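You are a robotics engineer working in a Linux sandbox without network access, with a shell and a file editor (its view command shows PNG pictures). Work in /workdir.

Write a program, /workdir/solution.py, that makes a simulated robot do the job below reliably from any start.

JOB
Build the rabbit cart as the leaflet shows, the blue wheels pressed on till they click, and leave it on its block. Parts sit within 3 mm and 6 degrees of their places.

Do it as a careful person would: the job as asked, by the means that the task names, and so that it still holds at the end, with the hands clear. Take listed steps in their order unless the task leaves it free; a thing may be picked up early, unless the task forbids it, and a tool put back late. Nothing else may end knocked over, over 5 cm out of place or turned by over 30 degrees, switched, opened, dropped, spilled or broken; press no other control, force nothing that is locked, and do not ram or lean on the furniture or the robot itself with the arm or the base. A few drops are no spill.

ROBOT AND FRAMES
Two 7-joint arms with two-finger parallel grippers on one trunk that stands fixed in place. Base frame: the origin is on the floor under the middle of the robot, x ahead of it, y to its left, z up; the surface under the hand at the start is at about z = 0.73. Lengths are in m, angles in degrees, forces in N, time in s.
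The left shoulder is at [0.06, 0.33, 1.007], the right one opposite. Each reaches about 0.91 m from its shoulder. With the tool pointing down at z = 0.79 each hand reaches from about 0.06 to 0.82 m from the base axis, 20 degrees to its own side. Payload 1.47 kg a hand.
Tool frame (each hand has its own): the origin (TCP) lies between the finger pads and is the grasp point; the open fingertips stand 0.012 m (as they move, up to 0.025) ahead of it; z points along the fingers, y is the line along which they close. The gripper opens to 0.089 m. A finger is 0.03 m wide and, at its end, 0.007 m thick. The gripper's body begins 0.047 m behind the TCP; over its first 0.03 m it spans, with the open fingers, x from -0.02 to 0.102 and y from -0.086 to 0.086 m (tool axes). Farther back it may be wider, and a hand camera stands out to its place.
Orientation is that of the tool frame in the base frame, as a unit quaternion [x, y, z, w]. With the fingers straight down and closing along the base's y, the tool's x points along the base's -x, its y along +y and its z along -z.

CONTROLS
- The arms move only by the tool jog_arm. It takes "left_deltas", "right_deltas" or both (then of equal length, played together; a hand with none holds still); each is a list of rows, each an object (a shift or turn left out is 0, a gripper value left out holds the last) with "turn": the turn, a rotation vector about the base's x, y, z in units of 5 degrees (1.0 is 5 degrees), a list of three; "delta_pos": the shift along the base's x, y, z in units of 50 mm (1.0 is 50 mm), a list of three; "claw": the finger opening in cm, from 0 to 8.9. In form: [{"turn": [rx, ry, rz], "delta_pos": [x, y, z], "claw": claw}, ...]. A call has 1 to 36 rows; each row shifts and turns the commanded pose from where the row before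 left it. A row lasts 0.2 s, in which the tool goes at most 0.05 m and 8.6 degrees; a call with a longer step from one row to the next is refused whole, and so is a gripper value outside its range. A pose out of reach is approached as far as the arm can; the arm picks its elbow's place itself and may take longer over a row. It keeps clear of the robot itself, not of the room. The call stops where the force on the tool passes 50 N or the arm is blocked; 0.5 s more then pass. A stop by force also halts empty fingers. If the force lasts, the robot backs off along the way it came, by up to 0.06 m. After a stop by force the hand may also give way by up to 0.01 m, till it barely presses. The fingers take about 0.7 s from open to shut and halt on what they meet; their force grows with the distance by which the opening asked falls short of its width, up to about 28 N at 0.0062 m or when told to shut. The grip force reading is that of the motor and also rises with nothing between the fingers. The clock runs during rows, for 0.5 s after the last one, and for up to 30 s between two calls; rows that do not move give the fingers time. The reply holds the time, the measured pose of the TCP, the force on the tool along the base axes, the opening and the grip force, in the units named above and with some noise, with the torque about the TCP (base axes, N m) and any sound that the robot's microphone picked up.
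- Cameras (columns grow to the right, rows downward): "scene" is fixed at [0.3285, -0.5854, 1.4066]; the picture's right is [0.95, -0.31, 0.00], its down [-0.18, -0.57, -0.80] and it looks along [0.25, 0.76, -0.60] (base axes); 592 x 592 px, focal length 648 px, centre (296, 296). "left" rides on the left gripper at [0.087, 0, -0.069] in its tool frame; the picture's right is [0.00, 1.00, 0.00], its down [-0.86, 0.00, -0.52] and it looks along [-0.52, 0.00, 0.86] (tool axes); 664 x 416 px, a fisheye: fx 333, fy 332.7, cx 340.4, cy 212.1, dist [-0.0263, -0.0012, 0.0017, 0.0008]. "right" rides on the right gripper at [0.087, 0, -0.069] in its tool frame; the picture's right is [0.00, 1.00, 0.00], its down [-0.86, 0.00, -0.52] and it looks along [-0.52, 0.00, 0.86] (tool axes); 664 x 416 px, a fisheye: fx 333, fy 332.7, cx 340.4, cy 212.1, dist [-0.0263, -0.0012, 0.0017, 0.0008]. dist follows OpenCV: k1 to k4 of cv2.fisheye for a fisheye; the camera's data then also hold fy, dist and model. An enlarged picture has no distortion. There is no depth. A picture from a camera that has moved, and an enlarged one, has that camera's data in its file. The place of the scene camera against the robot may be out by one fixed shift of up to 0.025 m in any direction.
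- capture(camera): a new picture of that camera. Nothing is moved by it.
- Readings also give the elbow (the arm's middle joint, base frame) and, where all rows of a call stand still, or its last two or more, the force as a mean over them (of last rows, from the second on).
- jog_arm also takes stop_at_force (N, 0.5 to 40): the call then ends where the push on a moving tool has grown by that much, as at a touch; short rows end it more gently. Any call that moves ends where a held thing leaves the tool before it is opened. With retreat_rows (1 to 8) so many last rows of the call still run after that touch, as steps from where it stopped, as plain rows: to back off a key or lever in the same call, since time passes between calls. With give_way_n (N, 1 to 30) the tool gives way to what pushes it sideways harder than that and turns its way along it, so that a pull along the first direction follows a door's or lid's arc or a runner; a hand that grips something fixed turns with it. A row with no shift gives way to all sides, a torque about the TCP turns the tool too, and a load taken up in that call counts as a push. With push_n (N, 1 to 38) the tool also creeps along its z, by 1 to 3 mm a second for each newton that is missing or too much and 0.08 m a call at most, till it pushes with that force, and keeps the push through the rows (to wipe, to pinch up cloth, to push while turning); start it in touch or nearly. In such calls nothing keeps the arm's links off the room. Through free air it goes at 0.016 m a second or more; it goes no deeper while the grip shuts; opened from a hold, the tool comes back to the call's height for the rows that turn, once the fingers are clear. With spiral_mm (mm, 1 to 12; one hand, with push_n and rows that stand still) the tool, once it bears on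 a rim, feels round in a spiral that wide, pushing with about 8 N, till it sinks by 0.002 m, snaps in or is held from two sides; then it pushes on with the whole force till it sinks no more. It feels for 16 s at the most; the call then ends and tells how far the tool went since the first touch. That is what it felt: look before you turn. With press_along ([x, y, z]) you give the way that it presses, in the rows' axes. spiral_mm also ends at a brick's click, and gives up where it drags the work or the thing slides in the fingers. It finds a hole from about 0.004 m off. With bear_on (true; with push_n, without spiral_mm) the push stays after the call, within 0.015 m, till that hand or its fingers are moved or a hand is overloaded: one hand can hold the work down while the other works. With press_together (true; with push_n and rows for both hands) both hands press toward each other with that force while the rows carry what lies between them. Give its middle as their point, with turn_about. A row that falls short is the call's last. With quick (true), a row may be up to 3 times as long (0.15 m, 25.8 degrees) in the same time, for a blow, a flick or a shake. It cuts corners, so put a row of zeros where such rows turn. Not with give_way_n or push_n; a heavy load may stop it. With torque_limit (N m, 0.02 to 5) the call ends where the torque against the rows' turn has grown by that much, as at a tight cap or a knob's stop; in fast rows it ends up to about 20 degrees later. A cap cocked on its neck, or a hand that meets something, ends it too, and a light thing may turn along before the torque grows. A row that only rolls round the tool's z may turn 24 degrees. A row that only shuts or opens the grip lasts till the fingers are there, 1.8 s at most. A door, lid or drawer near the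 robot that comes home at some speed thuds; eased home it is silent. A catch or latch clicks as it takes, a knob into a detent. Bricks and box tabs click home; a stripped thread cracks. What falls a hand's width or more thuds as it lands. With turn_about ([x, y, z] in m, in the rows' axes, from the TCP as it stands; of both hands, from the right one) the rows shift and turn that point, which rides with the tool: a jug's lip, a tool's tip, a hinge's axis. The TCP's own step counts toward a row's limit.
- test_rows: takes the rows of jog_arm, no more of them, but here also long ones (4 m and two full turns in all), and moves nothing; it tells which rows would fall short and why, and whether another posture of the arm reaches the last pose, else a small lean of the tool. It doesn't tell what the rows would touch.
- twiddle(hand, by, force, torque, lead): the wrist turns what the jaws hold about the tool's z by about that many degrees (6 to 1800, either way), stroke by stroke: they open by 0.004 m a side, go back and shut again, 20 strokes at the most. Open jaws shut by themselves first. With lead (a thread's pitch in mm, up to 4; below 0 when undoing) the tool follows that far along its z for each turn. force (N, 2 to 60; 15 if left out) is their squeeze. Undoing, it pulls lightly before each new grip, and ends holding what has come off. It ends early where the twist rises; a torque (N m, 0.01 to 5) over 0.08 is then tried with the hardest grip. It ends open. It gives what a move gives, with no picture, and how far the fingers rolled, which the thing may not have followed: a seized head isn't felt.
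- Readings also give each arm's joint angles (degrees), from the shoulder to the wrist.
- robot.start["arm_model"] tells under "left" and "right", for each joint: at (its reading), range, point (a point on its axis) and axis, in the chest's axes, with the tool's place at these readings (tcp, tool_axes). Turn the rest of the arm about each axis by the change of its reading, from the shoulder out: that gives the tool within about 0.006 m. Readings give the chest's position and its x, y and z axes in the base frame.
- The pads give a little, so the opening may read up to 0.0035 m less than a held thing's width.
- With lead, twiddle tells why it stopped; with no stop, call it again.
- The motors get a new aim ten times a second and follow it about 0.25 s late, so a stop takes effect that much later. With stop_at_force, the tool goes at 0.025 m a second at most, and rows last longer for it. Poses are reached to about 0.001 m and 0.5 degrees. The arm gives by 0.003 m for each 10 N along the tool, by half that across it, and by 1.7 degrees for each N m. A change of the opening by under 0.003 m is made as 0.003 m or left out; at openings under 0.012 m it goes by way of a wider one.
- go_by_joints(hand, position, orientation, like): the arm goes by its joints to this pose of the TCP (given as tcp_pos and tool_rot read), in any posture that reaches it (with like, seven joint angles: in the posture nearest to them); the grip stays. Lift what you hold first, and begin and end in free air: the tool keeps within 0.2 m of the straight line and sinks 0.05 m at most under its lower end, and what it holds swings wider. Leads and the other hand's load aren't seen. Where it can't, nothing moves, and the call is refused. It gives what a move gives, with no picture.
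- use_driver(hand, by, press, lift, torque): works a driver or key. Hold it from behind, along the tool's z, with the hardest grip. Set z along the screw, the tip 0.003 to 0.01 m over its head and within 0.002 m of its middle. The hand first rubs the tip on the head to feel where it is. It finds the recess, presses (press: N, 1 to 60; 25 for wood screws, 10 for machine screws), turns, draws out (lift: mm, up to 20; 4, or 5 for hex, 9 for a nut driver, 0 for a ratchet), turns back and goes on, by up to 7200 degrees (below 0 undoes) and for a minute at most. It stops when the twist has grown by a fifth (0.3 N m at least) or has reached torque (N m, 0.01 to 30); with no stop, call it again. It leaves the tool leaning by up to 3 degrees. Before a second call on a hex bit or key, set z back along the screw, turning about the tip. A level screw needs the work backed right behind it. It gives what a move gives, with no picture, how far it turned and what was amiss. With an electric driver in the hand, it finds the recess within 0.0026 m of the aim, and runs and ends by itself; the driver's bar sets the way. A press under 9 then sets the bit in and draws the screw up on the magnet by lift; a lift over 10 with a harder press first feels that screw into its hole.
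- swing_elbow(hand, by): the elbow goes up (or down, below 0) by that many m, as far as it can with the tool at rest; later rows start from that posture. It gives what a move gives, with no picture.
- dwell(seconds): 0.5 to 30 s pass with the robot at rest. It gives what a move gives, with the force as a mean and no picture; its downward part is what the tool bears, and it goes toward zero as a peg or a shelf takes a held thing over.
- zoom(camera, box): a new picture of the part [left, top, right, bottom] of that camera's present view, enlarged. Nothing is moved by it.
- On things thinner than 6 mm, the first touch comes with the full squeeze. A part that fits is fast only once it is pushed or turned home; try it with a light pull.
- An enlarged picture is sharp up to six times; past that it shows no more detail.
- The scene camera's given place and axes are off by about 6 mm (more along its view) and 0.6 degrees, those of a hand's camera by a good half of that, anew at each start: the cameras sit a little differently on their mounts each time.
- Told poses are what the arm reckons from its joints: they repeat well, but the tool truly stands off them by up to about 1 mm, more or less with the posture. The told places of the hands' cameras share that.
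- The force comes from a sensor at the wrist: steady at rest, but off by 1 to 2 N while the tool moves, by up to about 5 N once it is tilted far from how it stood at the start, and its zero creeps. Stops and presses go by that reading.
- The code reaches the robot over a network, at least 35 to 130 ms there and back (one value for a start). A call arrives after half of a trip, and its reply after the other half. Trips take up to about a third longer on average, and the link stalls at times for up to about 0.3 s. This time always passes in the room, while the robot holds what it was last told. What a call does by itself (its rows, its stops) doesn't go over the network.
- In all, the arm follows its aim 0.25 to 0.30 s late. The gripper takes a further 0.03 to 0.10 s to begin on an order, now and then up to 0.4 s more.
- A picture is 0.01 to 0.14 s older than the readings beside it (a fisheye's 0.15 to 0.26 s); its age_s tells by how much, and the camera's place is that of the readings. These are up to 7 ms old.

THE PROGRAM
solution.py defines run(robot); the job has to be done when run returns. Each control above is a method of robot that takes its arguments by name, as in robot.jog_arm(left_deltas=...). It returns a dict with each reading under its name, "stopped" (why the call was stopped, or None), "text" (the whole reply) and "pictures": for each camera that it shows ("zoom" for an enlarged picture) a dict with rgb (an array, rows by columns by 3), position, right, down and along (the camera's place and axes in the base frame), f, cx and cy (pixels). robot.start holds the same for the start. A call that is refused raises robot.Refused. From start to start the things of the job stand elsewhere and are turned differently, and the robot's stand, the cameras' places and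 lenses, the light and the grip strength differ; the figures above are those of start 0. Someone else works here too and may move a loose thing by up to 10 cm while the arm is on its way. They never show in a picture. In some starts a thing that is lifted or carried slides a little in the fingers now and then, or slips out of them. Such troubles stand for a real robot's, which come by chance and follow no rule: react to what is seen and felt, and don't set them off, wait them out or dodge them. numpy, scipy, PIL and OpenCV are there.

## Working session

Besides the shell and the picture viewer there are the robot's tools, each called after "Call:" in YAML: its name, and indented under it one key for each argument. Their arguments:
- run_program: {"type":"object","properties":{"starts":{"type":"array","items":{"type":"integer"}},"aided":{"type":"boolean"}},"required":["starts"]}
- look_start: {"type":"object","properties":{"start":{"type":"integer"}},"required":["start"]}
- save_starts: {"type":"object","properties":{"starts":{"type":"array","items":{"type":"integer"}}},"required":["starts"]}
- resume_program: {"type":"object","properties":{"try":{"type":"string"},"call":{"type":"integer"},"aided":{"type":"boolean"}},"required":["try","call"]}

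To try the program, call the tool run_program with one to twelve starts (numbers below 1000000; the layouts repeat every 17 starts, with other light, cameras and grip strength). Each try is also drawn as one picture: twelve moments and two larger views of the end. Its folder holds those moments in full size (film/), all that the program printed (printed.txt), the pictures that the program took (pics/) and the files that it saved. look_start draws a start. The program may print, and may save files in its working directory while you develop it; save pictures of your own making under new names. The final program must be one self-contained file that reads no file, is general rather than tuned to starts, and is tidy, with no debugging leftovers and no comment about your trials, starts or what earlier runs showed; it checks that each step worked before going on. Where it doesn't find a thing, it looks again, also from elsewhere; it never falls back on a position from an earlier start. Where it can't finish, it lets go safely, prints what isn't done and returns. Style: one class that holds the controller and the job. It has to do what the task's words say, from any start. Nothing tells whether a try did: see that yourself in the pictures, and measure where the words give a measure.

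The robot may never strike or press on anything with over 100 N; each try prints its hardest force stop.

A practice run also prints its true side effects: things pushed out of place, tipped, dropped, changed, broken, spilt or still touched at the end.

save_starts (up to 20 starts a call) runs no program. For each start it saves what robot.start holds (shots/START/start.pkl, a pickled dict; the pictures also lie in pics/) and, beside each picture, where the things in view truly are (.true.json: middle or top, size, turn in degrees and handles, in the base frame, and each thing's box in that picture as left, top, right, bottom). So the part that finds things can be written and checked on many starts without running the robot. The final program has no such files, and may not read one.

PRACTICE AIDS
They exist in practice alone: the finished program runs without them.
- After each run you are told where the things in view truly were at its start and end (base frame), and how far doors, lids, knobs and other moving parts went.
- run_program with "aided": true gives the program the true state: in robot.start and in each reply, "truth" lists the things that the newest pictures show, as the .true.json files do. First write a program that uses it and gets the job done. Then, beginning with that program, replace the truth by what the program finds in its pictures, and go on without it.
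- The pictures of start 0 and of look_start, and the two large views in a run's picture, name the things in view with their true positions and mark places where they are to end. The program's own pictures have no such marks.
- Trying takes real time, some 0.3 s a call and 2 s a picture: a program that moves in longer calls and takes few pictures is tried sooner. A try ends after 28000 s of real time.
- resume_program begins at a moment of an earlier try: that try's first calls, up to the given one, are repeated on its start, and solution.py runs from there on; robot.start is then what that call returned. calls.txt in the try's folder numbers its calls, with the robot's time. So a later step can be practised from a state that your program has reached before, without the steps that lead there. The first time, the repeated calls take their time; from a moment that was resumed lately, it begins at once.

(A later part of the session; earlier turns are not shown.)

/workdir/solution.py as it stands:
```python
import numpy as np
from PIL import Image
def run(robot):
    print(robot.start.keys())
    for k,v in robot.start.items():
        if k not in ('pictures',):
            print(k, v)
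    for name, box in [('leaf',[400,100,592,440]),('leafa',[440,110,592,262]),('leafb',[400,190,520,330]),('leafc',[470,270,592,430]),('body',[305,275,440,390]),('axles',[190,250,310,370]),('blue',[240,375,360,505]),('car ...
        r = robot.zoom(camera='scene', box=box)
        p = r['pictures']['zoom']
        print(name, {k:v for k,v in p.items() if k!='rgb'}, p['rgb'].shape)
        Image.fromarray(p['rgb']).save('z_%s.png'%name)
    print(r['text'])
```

View /workdir/pics/scenes0.png

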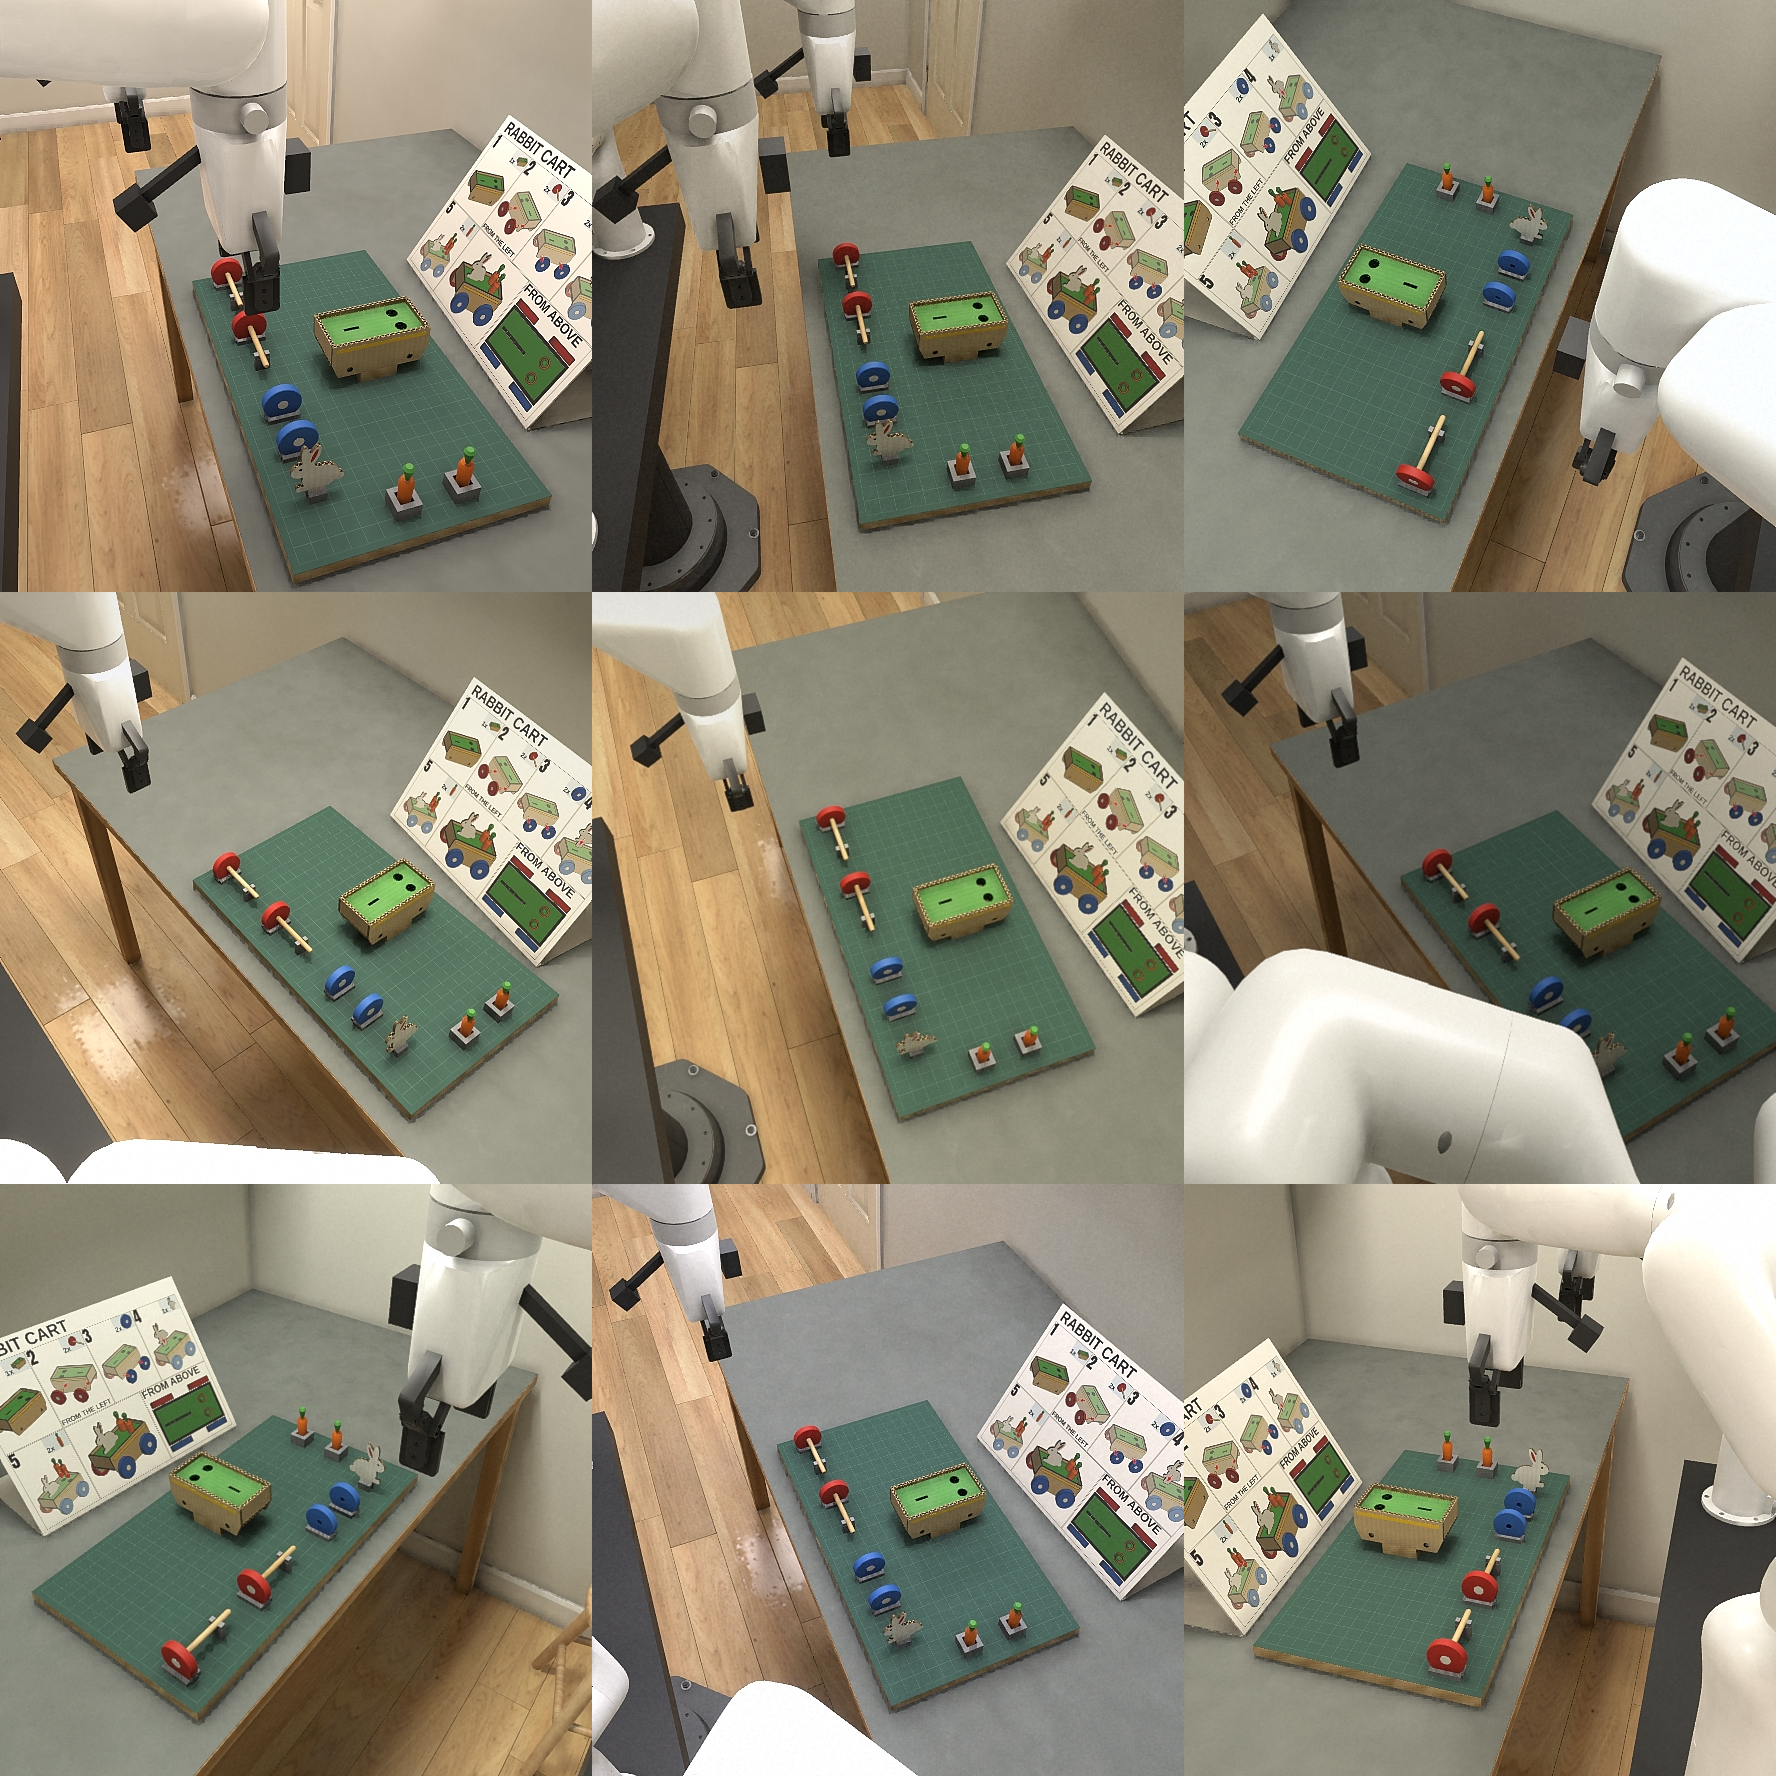

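View /workdir/pics/scenes1.png

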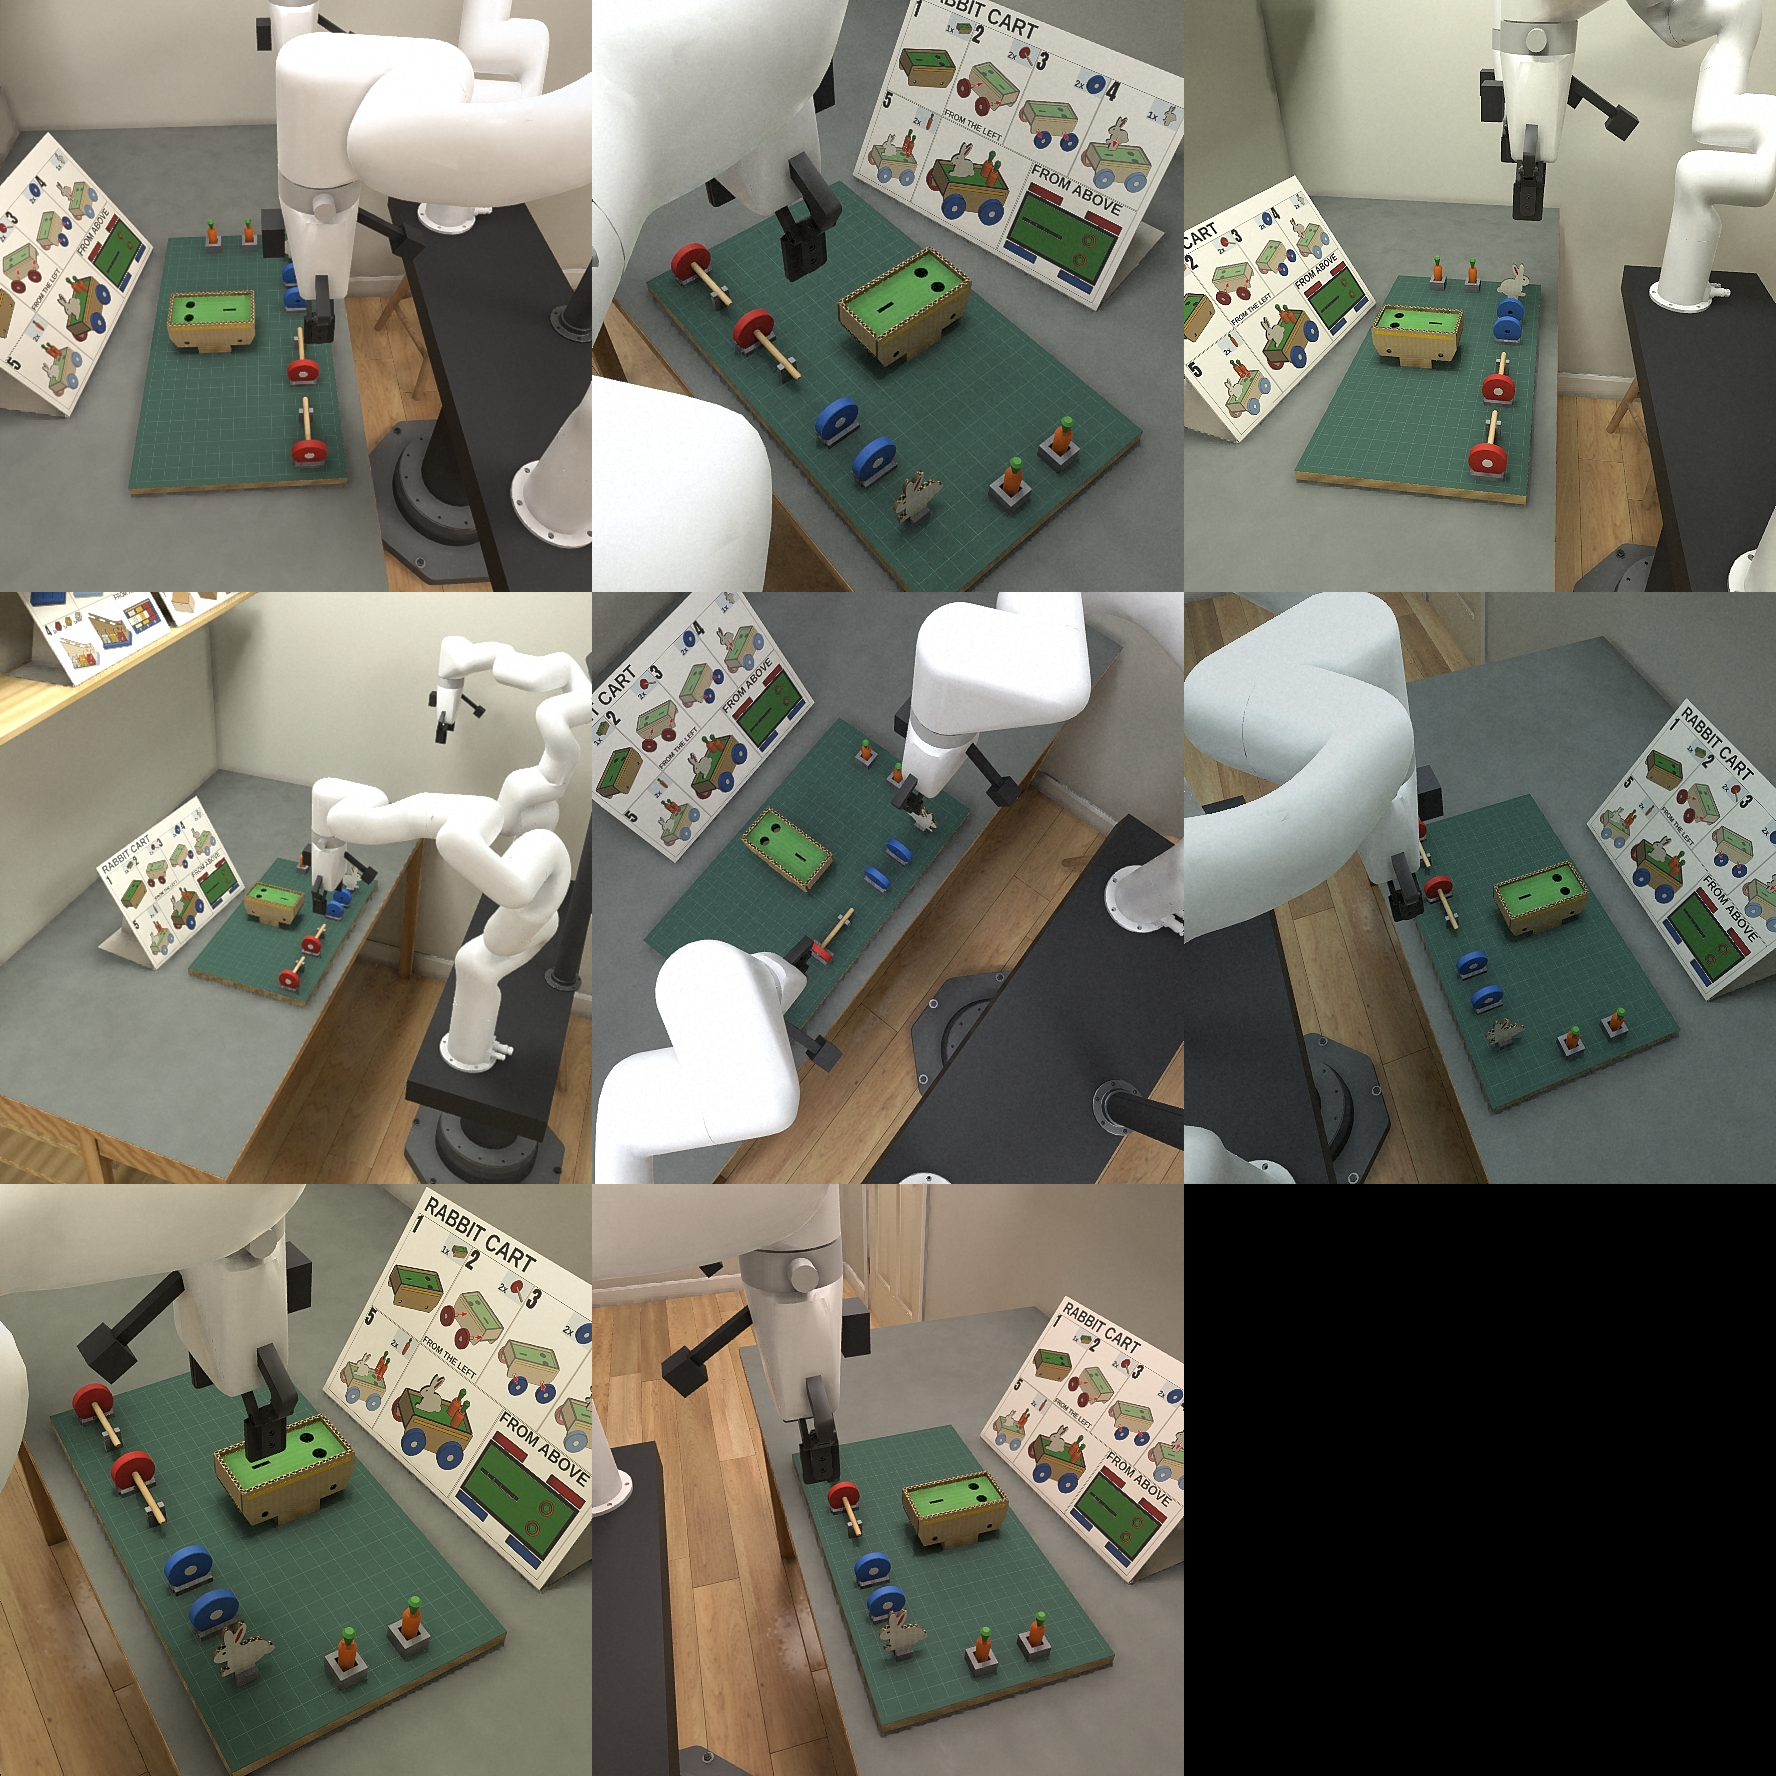

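```bash
cd /workdir; python3 - <<'EOF'
import pickle,numpy as np
st=pickle.load(open('shots/0/start.pkl','rb'))
for h in ('left','right'):
    for k,v in st['arm_model'][h].items(): print(h,k,v)
for s in range(17):
    st=pickle.load(open(f'shots/{s}/start.pkl','rb'))
    for h in ('left','right'):
        p=st['pictures'][h]
        from scipy.spatial.transform import Rotation as Rot
        R=Rot.from_quat(st[h+'_tool_rot']).as_matrix()
        print(s,h,p['rgb'].shape,p['f'],p['fy'],p['cx'],p['cy'],p['dist'],np.round(R.T@(p['position']-st[h+'_tcp_pos']),4),np.round(R.T@p['along'],3),np.round(R.T@p['right'],3), np.round(st[h+'_joint angles']))
EOF
```

```text
left at [66.72, -37.34, -38.31, 125.68, -22.13, 85.66, -143.62]
left range [[-175.0, 175.0], [-116.0, 118.0], [-175.0, 175.0], [-3.0, 181.0], [-175.0, 175.0], [-95.0, 178.0], [-175.0, 175.0]]
left point [[0.06, 0.33, 0.0], [0.06, 0.33, 0.0], [-0.0102, 0.4932, 0.233], [0.0326, 0.476, 0.2579], [0.3293, 0.2937, 0.3031], [0.3293, 0.2937, 0.3031], [0.3904, 0.2487, 0.206]]
left axis [[0.0, 0.0, -1.0], [0.9186, 0.3953, 0.0], [0.2397, -0.5571, -0.7951], [0.5259, 0.7629, -0.376], [-0.8027, 0.5913, 0.0771], [0.5931, 0.8051, -0.0004], [0.0014, -0.0005, 1.0]]
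left slides [False, False, False, False, False, False, False]
left tcp [0.3902, 0.2488, 0.0562]
left tool_axes [[-1.0, -0.0001, 0.0014], [-0.0001, 1.0, 0.0005], [-0.0014, 0.0005, -1.0]]
right at [26.8, -3.93, 4.13, 107.9, 0.29, 76.04, -149.17]
right range [[-175.0, 175.0], [-116.0, 118.0], [-175.0, 175.0], [-3.0, 181.0], [-175.0, 175.0], [-95.0, 178.0], [-175.0, 175.0]]
right point [[0.06, -0.33, 0.0], [0.06, -0.33, 0.0], [0.0421, -0.3391, 0.2923], [0.087, -0.3121, 0.2959], [0.3882, -0.1317, 0.2884], [0.3882, -0.1317, 0.2884], [0.4534, -0.0928, 0.1913]]
right axis [[0.0, 0.0, 1.0], [-0.4509, 0.8926, 0.0], [-0.0612, -0.0309, 0.9976], [-0.5139, 0.8578, -0.0049], [0.8331, 0.4977, -0.2416], [-0.5129, 0.8585, 0.0], [-0.0002, -0.0002, -1.0]]
right slides [False, False, False, False, False, False, False]
right tcp [0.4534, -0.0928, 0.0415]
right tool_axes [[-1.0, -0.0005, 0.0002], [-0.0005, 1.0, -0.0002], [-0.0002, -0.0002, -1.0]]
0 left (416, 664, 3) 333.0 332.7 340.4 212.1 [-0.0263 -0.0012  0.0017  0.0008] [ 0.0863  0.0006 -0.0699] [-0.517  0.003  0.856] [ 0.002  1.    -0.002] [  67.  -37.  -38.  126.  -22.   86. -144.]
0 right (416, 664, 3) 333.0 332.7 340.4 212.1 [-0.0263 -0.0012  0.0017  0.0008] [ 0.0872 -0.0003 -0.0693] [-0.516  0.002  0.856] [ 0.003  1.    -0.001] [  27.   -4.    4.  108.    0.   76. -149.]
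1 left (416, 664, 3) 333.0 332.7 340.4 212.1 [-0.0263 -0.0012  0.0017  0.0008] [ 0.0864 -0.0008 -0.0698] [-0.519  0.     0.855] [-0.001  1.    -0.001] [   7.    6.   24.   95.   -2.   80. -148.]
1 right (416, 664, 3) 333.0 332.7 340.4 212.1 [-0.0263 -0.0012  0.0017  0.0008] [ 0.0865  0.0002 -0.0695] [-0.517 -0.001  0.856] [-0.001  1.     0.   ] [  75.  -47.  -39.  120.  -28.   99. -138.]
2 left (416, 664, 3) 333.0 332.7 340.4 212.1 [-0.0263 -0.0012  0.0017  0.0008] [ 0.0879  0.0002 -0.07  ] [-0.517  0.     0.856] [ 0.001  1.    -0.   ] [  37.  -22.  -15.  117.   -6.   84. -156.]
2 right (416, 664, 3) 333.0 332.7 340.4 212.1 [-0.0263 -0.0012  0.0017  0.0008] [ 0.0866 -0.0007 -0.069 ] [-0.517  0.     0.856] [0.001 1.    0.   ] [-31. -14. -10. 105.  -2.  89. 140.]
3 left (416, 664, 3) 333.0 332.7 340.4 212.1 [-0.0263 -0.0012  0.0017  0.0008] [ 0.0857  0.     -0.07  ] [-0.516  0.001  0.857] [-0.001  1.    -0.002] [  85.  -44.  -44.  114.  -29.  100. -134.]
3 right (416, 664, 3) 333.0 332.7 340.4 212.1 [-0.0263 -0.0012  0.0017  0.0008] [ 0.0869  0.0008 -0.0687] [-0.517  0.001  0.856] [-0.     1.    -0.001] [-48. -15.   9. 110.   2.  85. 140.]
4 left (416, 664, 3) 333.0 332.7 340.4 212.1 [-0.0263 -0.0012  0.0017  0.0008] [ 0.0879 -0.0003 -0.0703] [-0.517  0.002  0.856] [ 0.002  1.    -0.001] [  85.  -35.  -49.  119.  -26.   86. -136.]
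4 right (416, 664, 3) 333.0 332.7 340.4 212.1 [-0.0263 -0.0012  0.0017  0.0008] [ 0.0866 -0.0006 -0.0693] [-0.517  0.002  0.856] [ 0.     1.    -0.002] [-48. -15.   9. 113.   2.  82. 140.]
5 left (416, 664, 3) 333.0 332.7 340.4 212.1 [-0.0263 -0.0012  0.0017  0.0008] [ 0.0872 -0.0007 -0.0701] [-0.516 -0.001  0.856] [-0.     1.     0.001] [  52.  -32.  -17.  118.   -9.   92. -143.]
5 right (416, 664, 3) 333.0 332.7 340.4 212.1 [-0.0263 -0.0012  0.0017  0.0008] [ 0.0861 -0.0002 -0.069 ] [-0.517 -0.     0.856] [-0.  1.  0.] [-52. -16.   8. 118.   2.  77. 135.]
6 left (416, 664, 3) 333.0 332.7 340.4 212.1 [-0.0263 -0.0012  0.0017  0.0008] [ 0.0865  0.0006 -0.07  ] [-0.518 -0.     0.855] [-0.  1.  0.] [  52.  -18.  -14.  106.   -4.   92. -142.]
6 right (416, 664, 3) 333.0 332.7 340.4 212.1 [-0.0263 -0.0012  0.0017  0.0008] [ 0.0868  0.0002 -0.0691] [-0.518 -0.001  0.855] [-0.     1.     0.001] [-40. -15.  -2. 111.  -0.  84. 138.]
7 left (416, 664, 3) 333.0 332.7 340.4 212.1 [-0.0263 -0.0012  0.0017  0.0008] [ 0.0859 -0.0001 -0.0698] [-0.517  0.001  0.856] [ 0.     1.    -0.001] [  52.  -19.  -14.  110.   -4.   89. -141.]
7 right (416, 664, 3) 333.0 332.7 340.4 212.1 [-0.0263 -0.0012  0.0017  0.0008] [ 0.0869  0.0002 -0.069 ] [-0.517 -0.     0.856] [0.    1.    0.001] [-45. -15.  -2. 110.  -1.  85. 133.]
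8 left (416, 664, 3) 333.0 332.7 340.4 212.1 [-0.0263 -0.0012  0.0017  0.0008] [ 0.0863 -0.0012 -0.0701] [-0.518  0.     0.855] [0. 1. 0.] [  60.  -24.  -22.  113.   -9.   90. -139.]
8 right (416, 664, 3) 333.0 332.7 340.4 212.1 [-0.0263 -0.0012  0.0017  0.0008] [ 0.0865  0.0003 -0.069 ] [-0.518  0.     0.855] [0.001 1.    0.   ] [  64.  -35.  -25.  119.  -14.   93. -138.]
9 left (416, 664, 3) 333.0 332.7 340.4 212.1 [-0.0263 -0.0012  0.0017  0.0008] [ 0.0869 -0.0005 -0.0698] [-0.518  0.001  0.855] [ 0.001  1.    -0.   ] [  37.  -23.  -16.  122.   -6.   81. -156.]
9 right (416, 664, 3) 333.0 332.7 340.4 212.1 [-0.0263 -0.0012  0.0017  0.0008] [ 0.0863  0.0001 -0.0692] [-0.518  0.     0.855] [0.002 1.    0.   ] [  79.  -34.  -44.  116.  -23.   90. -140.]
10 left (416, 664, 3) 333.0 332.7 340.4 212.1 [-0.0263 -0.0012  0.0017  0.0008] [ 0.0867 -0.0005 -0.0696] [-0.518 -0.004  0.856] [-0.002  1.     0.003] [  33.  -11.    5.  107.    1.   84. -142.]
10 right (416, 664, 3) 333.0 332.7 340.4 212.1 [-0.0263 -0.0012  0.0017  0.0008] [ 0.0866  0.0003 -0.0692] [-0.517 -0.002  0.856] [-0.001  1.     0.002] [  65.  -35.  -25.  116.  -14.   96. -138.]
11 left (416, 664, 3) 333.0 332.7 340.4 212.1 [-0.0263 -0.0012  0.0017  0.0008] [ 0.0879 -0.0002 -0.07  ] [-0.518  0.002  0.856] [ 0.002  1.    -0.001] [  51.  -18.  -13.  109.   -4.   88. -141.]
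11 right (416, 664, 3) 333.0 332.7 340.4 212.1 [-0.0263 -0.0012  0.0017  0.0008] [ 0.0868 -0.0002 -0.0692] [-0.518  0.     0.855] [0.001 1.    0.   ] [  81.  -31.  -46.  115.  -21.   87. -140.]
12 left (416, 664, 3) 333.0 332.7 340.4 212.1 [-0.0263 -0.0012  0.0017  0.0008] [ 0.0872  0.0006 -0.07  ] [-0.519  0.001  0.855] [ 0.     1.    -0.001] [  30.  -24.  -19.  127.   -8.   76. -165.]
12 right (416, 664, 3) 333.0 332.7 340.4 212.1 [-0.0263 -0.0012  0.0017  0.0008] [ 0.0868 -0.0003 -0.0693] [-0.519 -0.     0.854] [0.001 1.    0.   ] [-48. -15.   9. 114.   3.  82. 140.]
13 left (416, 664, 3) 333.0 332.7 340.4 212.1 [-0.0263 -0.0012  0.0017  0.0008] [ 0.0861  0.0001 -0.0697] [-0.517  0.     0.856] [ 0.  1. -0.] [  85.  -33.  -50.  120.  -25.   83. -136.]
13 right (416, 664, 3) 333.0 332.7 340.4 212.1 [-0.0263 -0.0012  0.0017  0.0008] [ 0.0868  0.0005 -0.0692] [-0.517 -0.001  0.856] [-0.001  1.     0.001] [  83.  -20.  -48.  113.  -15.   82. -142.]
14 left (416, 664, 3) 333.0 332.7 340.4 212.1 [-0.0263 -0.0012  0.0017  0.0008] [ 0.0862 -0.0008 -0.0698] [-0.518 -0.001  0.855] [-0.  1.  0.] [  52.  -19.  -14.  115.   -5.   84. -141.]
14 right (416, 664, 3) 333.0 332.7 340.4 212.1 [-0.0263 -0.0012  0.0017  0.0008] [ 0.0864  0.0005 -0.0693] [-0.516 -0.001  0.857] [0.    1.    0.001] [  65.  -28.  -25.  114.  -12.   92. -138.]
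15 left (416, 664, 3) 333.0 332.7 340.4 212.1 [-0.0263 -0.0012  0.0017  0.0008] [ 0.0875 -0.0009 -0.07  ] [-0.518 -0.     0.856] [-0.001  1.    -0.   ] [  85.  -35.  -48.  117.  -25.   88. -136.]
15 right (416, 664, 3) 333.0 332.7 340.4 212.1 [-0.0263 -0.0012  0.0017  0.0008] [ 0.0864 -0.0001 -0.0691] [-0.517 -0.     0.856] [-0.001  1.    -0.   ] [  83.  -19.  -49.  114.  -15.   79. -142.]
16 left (416, 664, 3) 333.0 332.7 340.4 212.1 [-0.0263 -0.0012  0.0017  0.0008] [ 0.0865 -0.001  -0.0703] [-0.518  0.     0.856] [ 0.  1. -0.] [  84.  -37.  -48.  119.  -27.   88. -136.]
16 right (416, 664, 3) 333.0 332.7 340.4 212.1 [-0.0263 -0.0012  0.0017  0.0008] [ 0.0864  0.0004 -0.0695] [-0.517 -0.001  0.856] [-0.     1.     0.001] [  58.  -23.  -20.  114.   -8.   87. -140.]
```

```bash
mkdir -p /workdir/dev; cd /workdir
cat > dev/base.py <<'EOF'
import pickle
import numpy as np
from scipy.spatial.transform import Rotation as Rot

def rot(axis, deg):
    return Rot.from_rotvec(np.radians(deg)*np.asarray(axis, float)).as_matrix()
X,Y,Z=np.eye(3)
def tool(az, tilt=0., pitch=0.):
    """tool x at azimuth az, leaning by tilt so that the camera comes on top; then pitch about base y"""
    x=np.array([np.cos(np.radians(az)),np.sin(np.radians(az)),0.]); z=-Z; y=np.cross(z,x)
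    R=np.stack([x,y,z],1)
    return rot(Y,-pitch)@R@rot(Y,tilt)

class Dev:
    def __init__(s, robot):
        s.robot=robot; s.r=robot.start; s.log=[]
    def pose(s,h):
        return np.array(s.r[h+'_tcp_pos']), Rot.from_quat(s.r[h+'_tool_rot']).as_matrix()
    def upd(s,r):
        s.r={**s.r, **r}; return r
    def rows(s,h,p,R,step=0.04,turn=7.,claw=None,n=None):
        p0,R0=s.pose(h)
        p=p0 if p is None else np.asarray(p,float); R=R0 if R is None else R
        d=p-p0; w=np.degrees(Rot.from_matrix(R@R0.T).as_rotvec())
        n=n or max(1,int(np.ceil(max(np.linalg.norm(d)/step,np.linalg.norm(w)/turn))))
        rows=[{'delta_pos':list(d/n/0.05),'turn':list(w/n/5)} for _ in range(n)]
        if claw is not None: rows[0]['claw']=claw*100
        return rows
    def move(s,h,p=None,R=None,step=0.04,turn=7.,claw=None,n=None,quiet=False,**kw):
        rows=s.rows(h,p,R,step,turn,claw,n)
        for i in range(0,len(rows),36):
            r=s.upd(s.robot.jog_arm(**{h+'_deltas':rows[i:i+36]},**kw))
            if r['stopped']: break
        if not quiet: s.say(h,p,R)
        return r
    def say(s,h,p=None,R=None):
        q,Q=s.pose(h); r=s.r
        print(h,'t',r['clock'],'p',q,'err',None if p is None else np.round((q-p)*1000,1),None if R is None else np.round(np.degrees(Rot.from_matrix(Q@R.T).as_rotvec()),2),'F',r[h+'_force'],'T',r[h+'_wrist_torque'],'w',r[h+'_width'],r[h+'_gripper_force'],'J',r[h+'_joint angles'],'STOP',r['stopped'])
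    def claw(s,h,w):
        r=s.upd(s.robot.jog_arm(**{h+'_deltas':[{'claw':w*100}]})); s.say(h); return r
    def joints(s,h,p,R,like=None):
        kw={} if like is None else {'like':like}
        r=s.upd(s.robot.go_by_joints(hand=h,position=list(p),orientation=list(Rot.from_matrix(R).as_quat()),**kw)); s.say(h,p,R); return r
    def keep(s,tag,cam,pic,r):
        s.log.append(dict(tag=tag,cam=cam,pic=pic,read={k:v for k,v in s.r.items() if k not in('pictures','arm_model')}))
        from PIL import Image
        Image.fromarray(pic['rgb']).save('v_%s.png'%tag)
        return pic
    def cap(s,cam,tag):
        r=s.upd(s.robot.capture(camera=cam)); return s.keep(tag,cam,r['pictures'][cam],r)
    def pix(s,h,P):
        p,R=s.pose(h)
        c=p+R@np.array([.087,0,-.069]); C=R@np.array([[0,1,0],[-.856,0,-.517],[-.517,0,.856]]).T
        v=C.T@(np.asarray(P)-c); rr=np.hypot(v[0],v[1]); th=np.arctan2(rr,v[2]); td=th*(1-.0263*th**2)
        return np.array([340.4+333*td*v[0]/rr,212.1+333*td*v[1]/rr]), np.linalg.norm(v)
    def zoom(s,h,P,size,tag):
        u,d=s.pix(h,P); a=min(333*size/d/2,207)
        u=np.clip(u,a,[664-a,416-a])
        r=s.upd(s.robot.zoom(camera=h,box=[int(u[0]-a),int(u[1]-a),int(u[0]+a),int(u[1]+a)])); return s.keep(tag,h,r['pictures']['zoom'],r)
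    def szoom(s,P,size,tag):
        c=s.robot.start['pictures']['scene']; v=np.asarray(P)-c['position']; d=v@c['along']
        u=np.array([c['cx']+c['f']*(v@c['right'])/d,c['cy']+c['f']*(v@c['down'])/d]); a=c['f']*size/d/2
        u=np.clip(u,a,592-a)
        r=s.upd(s.robot.zoom(camera='scene',box=[int(u[0]-a),int(u[1]-a),int(u[0]+a),int(u[1]+a)])); return s.keep(tag,'scene',r['pictures']['zoom'],r)
    def save(s):
        pickle.dump(s.log,open('log.pkl','wb'))
EOF
cat > dev/e1.py <<'EOF'
def run(robot):
    d=Dev(robot)
    try:
        B=np.array([.66,.05,.798])
        r=d.move('left',[.5,.3,1.0],tool(-120))
        print(r['text']); print(r.keys(), r['pictures'].keys())
        d.move('right',[.5,-.25,1.0],tool(120))
        d.move('left',B+[0,.08,.14],tool(-90,30))
        d.cap('left','L_top'); d.zoom('left',B+[0,0,.02],.19,'L_topz')
        d.move('left',B+[0,.15,.0],tool(-90,45))
        d.cap('left','L_side'); d.zoom('left',B+[0,.0375,0],.17,'L_sidez')
        d.move('left',B+[0,.13,.02],tool(-90,70))
        d.cap('left','L_side2'); d.zoom('left',B+[0,.0375,-.01],.17,'L_side2z'); d.zoom('left',B+[-.045,.0375,-.018],.04,'L_hole')
        d.move('left',B+[-.02,.2,.2],tool(-90,30))
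        d.move('right',B+[0,-.08,.14],tool(90,30))
        d.cap('right','R_top'); d.zoom('right',B+[0,0,.02],.19,'R_topz')
        d.move('right',B+[-.15,-.13,.12],tool(90,30))
        d.cap('right','R_blue'); d.zoom('right',B+[-.15,-.09,-.02],.15,'R_bluez')
        d.move('right',B+[-.1,-.3,.2],tool(90,30))
        d.move('left',B+[-.15,.08,.09],tool(-90,50))
        d.cap('left','L_blue'); d.zoom('left',B+[-.15,-.06,-.02],.08,'L_bluez');d.zoom('left',B+[-.15,-.195,0],.12,'L_rabz')
        d.move('left',B+[-.15,.25,.09],tool(-90,45))
        d.cap('left','L_red'); d.zoom('left',B+[-.15,.205,-.02],.13,'L_redz')
    finally:
        d.save()
EOF
cat dev/base.py dev/e1.py > solution.py
```

```text
(no output)
```

Call:
run_program:
  starts: [0]
  aided: true

```text
start 0: the program ran to its end; ended at 29 s after 27 calls; force stops 0; side effects: none; picture: runs/003_start0/film.png
truly, at the start (base frame, m): red wheel axle middle [0.51, 0.255, 0.775], turned 90.0 degrees; wooden carrot middle [0.6, -0.19, 0.787], turned -90.0 degrees; red wheel axle middle [0.51, 0.11, 0.775], turned 90.0 degrees; wooden carrot middle [0.675, -0.19, 0.787], turned -90.0 degrees; rabbit driver middle [0.511, -0.145, 0.796], turned -90.0 degrees; blue wheel middle [0.51, -0.011, 0.775], turned -64.0 degrees; blue wheel middle [0.51, -0.076, 0.775], turned -64.0 degrees; cart body middle [0.66, 0.05, 0.798], turned -90.0 degrees; cart board middle [0.615, 0.05, 0.757], turned -90.0 degrees
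truly, at the end (base frame, m): red wheel axle middle [0.51, 0.255, 0.775], turned 90.0 degrees; wooden carrot middle [0.6, -0.19, 0.787], turned -90.0 degrees; red wheel axle middle [0.51, 0.11, 0.775], turned 90.0 degrees; wooden carrot middle [0.675, -0.19, 0.787], turned -90.0 degrees; rabbit driver middle [0.511, -0.145, 0.796], turned -90.0 degrees; blue wheel middle [0.51, -0.011, 0.775], turned -64.0 degrees; blue wheel middle [0.51, -0.076, 0.775], turned -64.0 degrees; cart body middle [0.66, 0.05, 0.798], turned -90.0 degrees; cart board middle [0.615, 0.05, 0.757], turned -90.0 degrees
 turn about the tool's z of: [110.0, -290.0]
chest position: [0.0002, -0.0001, 1.0069]
chest axes: [[1.0, 0.0, 0.0], [0.0, 1.0, -0.0001], [0.0, 0.0001, 1.0]]
dict_keys(['stopped', 'text', 'clock', 'left_tcp_pos', 'left_tool_rot', 'left_force', 'left_wrist_torque', 'left_width', 'left_gripper_force', 'left_joint angles', 'left_elbow', 'right_tcp_pos', 'right_tool_rot', 'right_force', 'right_wrist_torque', 'right_width', 'right_gripper_force', 'right_joint angles', 'right_elbow', "left joints allow a turn about the tool's z of", 'chest position', 'chest axes', 'truth', 'pictures']) dict_keys([])
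right t 4.8 p [ 0.4998 -0.2505  0.9994] err [-0.2 -0.5 -0.6] [ 0.14 -0.21 -0.26] F [0.1, -0.3, -0.1] T [0.04, 0.0, 0.01] w 0.0888 0.1 J [14.8, -5.6, -4.4, 117.8, -0.4, 67.7, -109.2] STOP None
left t 6.9 p [0.6605 0.1302 0.9384] err [0.5 0.2 0.4] [-0.08  0.43  0.05] F [1.7, -2.2, 0.5] T [0.3, 0.2, -0.13] w 0.0888 0.2 J [38.9, 36.6, -42.1, 84.0, 56.1, 75.6, -106.0] STOP None
left t 9.1 p [0.6597 0.1993 0.797 ] err [-0.3 -0.7 -1. ] [-0.33 -0.11 -0.04] F [2.4, -3.2, -0.3] T [0.32, 0.25, -0.25] w 0.0888 0.0 J [22.0, 48.3, -32.4, 89.6, 73.8, 76.2, -131.8] STOP None
left t 11.4 p [0.6604 0.1799 0.8187] err [ 0.4 -0.1  0.7] [ 0.22 -0.07  0.05] F [4.1, -4.8, 0.0] T [0.25, 0.22, -0.58] w 0.0888 0.0 J [9.9, 53.5, -23.6, 85.5, 85.8, 91.8, -138.2] STOP None
left t 15.2 p [0.6399 0.2497 0.9972] err [-0.1 -0.3 -0.8] [ 0.   -0.16  0.04] F [1.6, -2.7, -0.1] T [0.34, 0.21, -0.11] w 0.0888 0.1 J [30.9, 28.2, -45.4, 86.1, 49.3, 84.2, -112.1] STOP None
right t 18.0 p [ 0.6606 -0.0304  0.9385] err [ 0.6 -0.4  0.5] [0.25 0.13 0.45] F [-0.7, -0.3, 0.0] T [0.04, -0.1, -0.05] w 0.0888 0.0 J [16.0, 34.4, 3.0, 79.7, 31.7, 60.1, -86.8] STOP None
right t 21.1 p [ 0.5101 -0.0797  0.9185] err [0.1 0.3 0.5] [-0.    0.04 -0.16] F [-1.0, -0.3, 0.1] T [0.03, -0.13, -0.07] w 0.0888 0.1 J [14.6, 6.2, 5.4, 123.0, 39.1, 47.0, -96.3] STOP None
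right t 23.5 p [ 0.5601 -0.2504  0.998 ] err [ 0.1 -0.4  0. ] [-0.    0.04 -0.16] F [-1.0, 0.0, -0.2] T [0.01, -0.13, -0.08] w 0.0888 0.0 J [1.5, 6.2, -5.2, 108.2, 32.5, 71.1, -105.9] STOP None
left t 26.1 p [0.5107 0.1307 0.8888] err [0.7 0.7 0.8] [ 0.13  0.   -0.  ] F [2.8, -3.8, 0.0] T [0.36, 0.26, -0.31] w 0.0888 0.1 J [40.4, 13.1, -36.4, 126.6, 69.2, 64.1, -130.5] STOP None
left t 29.0 p [0.5094 0.2999 0.8877] err [-0.6 -0.1 -0.3] [-0.44  0.06  0.15] F [2.5, -3.5, -0.1] T [0.35, 0.25, -0.26] w 0.0888 0.1 J [28.0, 16.7, -46.9, 122.0, 56.2, 77.3, -138.4] STOP None
```

```bash
cd /workdir; cat > dev/mosaic.py <<'EOF'
import sys
from PIL import Image, ImageDraw
out=sys.argv[1]; cols=int(sys.argv[2]); fs=sys.argv[3:]
ims=[Image.open(f).convert('RGB') for f in fs]
w=max(i.width for i in ims); h=max(i.height for i in ims)
M=Image.new('RGB',(w*cols,h*((len(ims)+cols-1)//cols)))
for k,(f,i) in enumerate(zip(fs,ims)):
    ImageDraw.Draw(i).text((3,3),f.split('/')[-1],fill=(255,255,0))
    M.paste(i,((k%cols)*w,(k//cols)*h))
M.save(out); print(M.size)
EOF
R=runs/003_start0; head -32 $R/printed.txt | cut -c1-250; python3 dev/mosaic.py pics/m1.png 2 $R/v_L_top.png $R/v_L_side.png $R/v_L_side2.png $R/v_R_blue.png $R/v_L_blue.png $R/v_L_red.png; python3 dev/mosaic.py pics/m2.png 3 $R/v_L_topz.png $R/v_L_sidez.png $R/v_L_side2z.png $R/v_L_hole.png $R/v_R_topz.png $R/v_R_bluez.png $R/v_L_bluez.png $R/v_L_rabz.png $R/v_L_redz.png
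```

```text
left t 2.4 p [0.5002 0.3008 1.0005] err [0.2 0.8 0.5] [ 0.21 -0.14  0.1 ] F [0.0, 0.0, 0.3] T [0.01, 0.01, 0.0] w 0.0888 0.0 J [58.1, -10.9, -50.6, 118.6, -9.3, 68.5, -108.6] STOP None
clock: 2.4
left_tcp_pos: [0.5002, 0.3008, 1.0005]
left_tool_rot: [-0.501, 0.866, 0.001, 0.002]
left_force: [0.0, 0.0, 0.3]
left_wrist_torque: [0.01, 0.01, 0.0]
left_width: 0.0888
left_gripper_force: 0.0
left_joint angles: [58.1, -10.9, -50.6, 118.6, -9.3, 68.5, -108.6]
left_elbow: [0.0828, 0.3712, 1.301]
right_tcp_pos: [0.4536, -0.0925, 1.0485]
right_tool_rot: [0.0, 1.0, 0.0, 0.0]
right_force: [0.0, 0.2, 0.1]
right_wrist_torque: [-0.02, 0.0, 0.01]
right_width: 0.0888
right_gripper_force: 0.1
right_joint angles: [26.8, -3.9, 4.1, 107.9, 0.3, 76.0, -149.2]
right_elbow: [0.0872, -0.3122, 1.303]
left joints allow a turn about the tool's z of: [110.0, -290.0]
chest position: [0.0002, -0.0001, 1.0069]
chest axes: [[1.0, 0.0, 0.0], [0.0, 1.0, -0.0001], [0.0, 0.0001, 1.0]]
dict_keys(['stopped', 'text', 'clock', 'left_tcp_pos', 'left_tool_rot', 'left_force', 'left_wrist_torque', 'left_width', 'left_gripper_force', 'left_joint angles', 'left_elbow', 'right_tcp_pos', 'right_tool_rot', 'right_force', 'right_wrist_torque', 
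right t 4.8 p [ 0.4998 -0.2505  0.9994] err [-0.2 -0.5 -0.6] [ 0.14 -0.21 -0.26] F [0.1, -0.3, -0.1] T [0.04, 0.0, 0.01] w 0.0888 0.1 J [14.8, -5.6, -4.4, 117.8, -0.4, 67.7, -109.2] STOP None
left t 6.9 p [0.6605 0.1302 0.9384] err [0.5 0.2 0.4] [-0.08  0.43  0.05] F [1.7, -2.2, 0.5] T [0.3, 0.2, -0.13] w 0.0888 0.2 J [38.9, 36.6, -42.1, 84.0, 56.1, 75.6, -106.0] STOP None
left t 9.1 p [0.6597 0.1993 0.797 ] err [-0.3 -0.7 -1. ] [-0.33 -0.11 -0.04] F [2.4, -3.2, -0.3] T [0.32, 0.25, -0.25] w 0.0888 0.0 J [22.0, 48.3, -32.4, 89.6, 73.8, 76.2, -131.8] STOP None
left t 11.4 p [0.6604 0.1799 0.8187] err [ 0.4 -0.1  0.7] [ 0.22 -0.07  0.05] F [4.1, -4.8, 0.0] T [0.25, 0.22, -0.58] w 0.0888 0.0 J [9.9, 53.5, -23.6, 85.5, 85.8, 91.8, -138.2] STOP None
left t 15.2 p [0.6399 0.2497 0.9972] err [-0.1 -0.3 -0.8] [ 0.   -0.16  0.04] F [1.6, -2.7, -0.1] T [0.34, 0.21, -0.11] w 0.0888 0.1 J [30.9, 28.2, -45.4, 86.1, 49.3, 84.2, -112.1] STOP None
right t 18.0 p [ 0.6606 -0.0304  0.9385] err [ 0.6 -0.4  0.5] [0.25 0.13 0.45] F [-0.7, -0.3, 0.0] T [0.04, -0.1, -0.05] w 0.0888 0.0 J [16.0, 34.4, 3.0, 79.7, 31.7, 60.1, -86.8] STOP None
right t 21.1 p [ 0.5101 -0.0797  0.9185] err [0.1 0.3 0.5] [-0.    0.04 -0.16] F [-1.0, -0.3, 0.1] T [0.03, -0.13, -0.07] w 0.0888 0.1 J [14.6, 6.2, 5.4, 123.0, 39.1, 47.0, -96.3] STOP None
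right t 23.5 p [ 0.5601 -0.2504  0.998 ] err [ 0.1 -0.4  0. ] [-0.    0.04 -0.16] F [-1.0, 0.0, -0.2] T [0.01, -0.13, -0.08] w 0.0888 0.0 J [1.5, 6.2, -5.2, 108.2, 32.5, 71.1, -105.9] STOP None
left t 26.1 p [0.5107 0.1307 0.8888] err [0.7 0.7 0.8] [ 0.13  0.   -0.  ] F [2.8, -3.8, 0.0] T [0.36, 0.26, -0.31] w 0.0888 0.1 J [40.4, 13.1, -36.4, 126.6, 69.2, 64.1, -130.5] STOP None
left t 29.0 p [0.5094 0.2999 0.8877] err [-0.6 -0.1 -0.3] [-0.44  0.06  0.15] F [2.5, -3.5, -0.1] T [0.35, 0.25, -0.26] w 0.0888 0.1 J [28.0, 16.7, -46.9, 122.0, 56.2, 77.3, -138.4] STOP None
(1328, 1248)
(1992, 1992)
```

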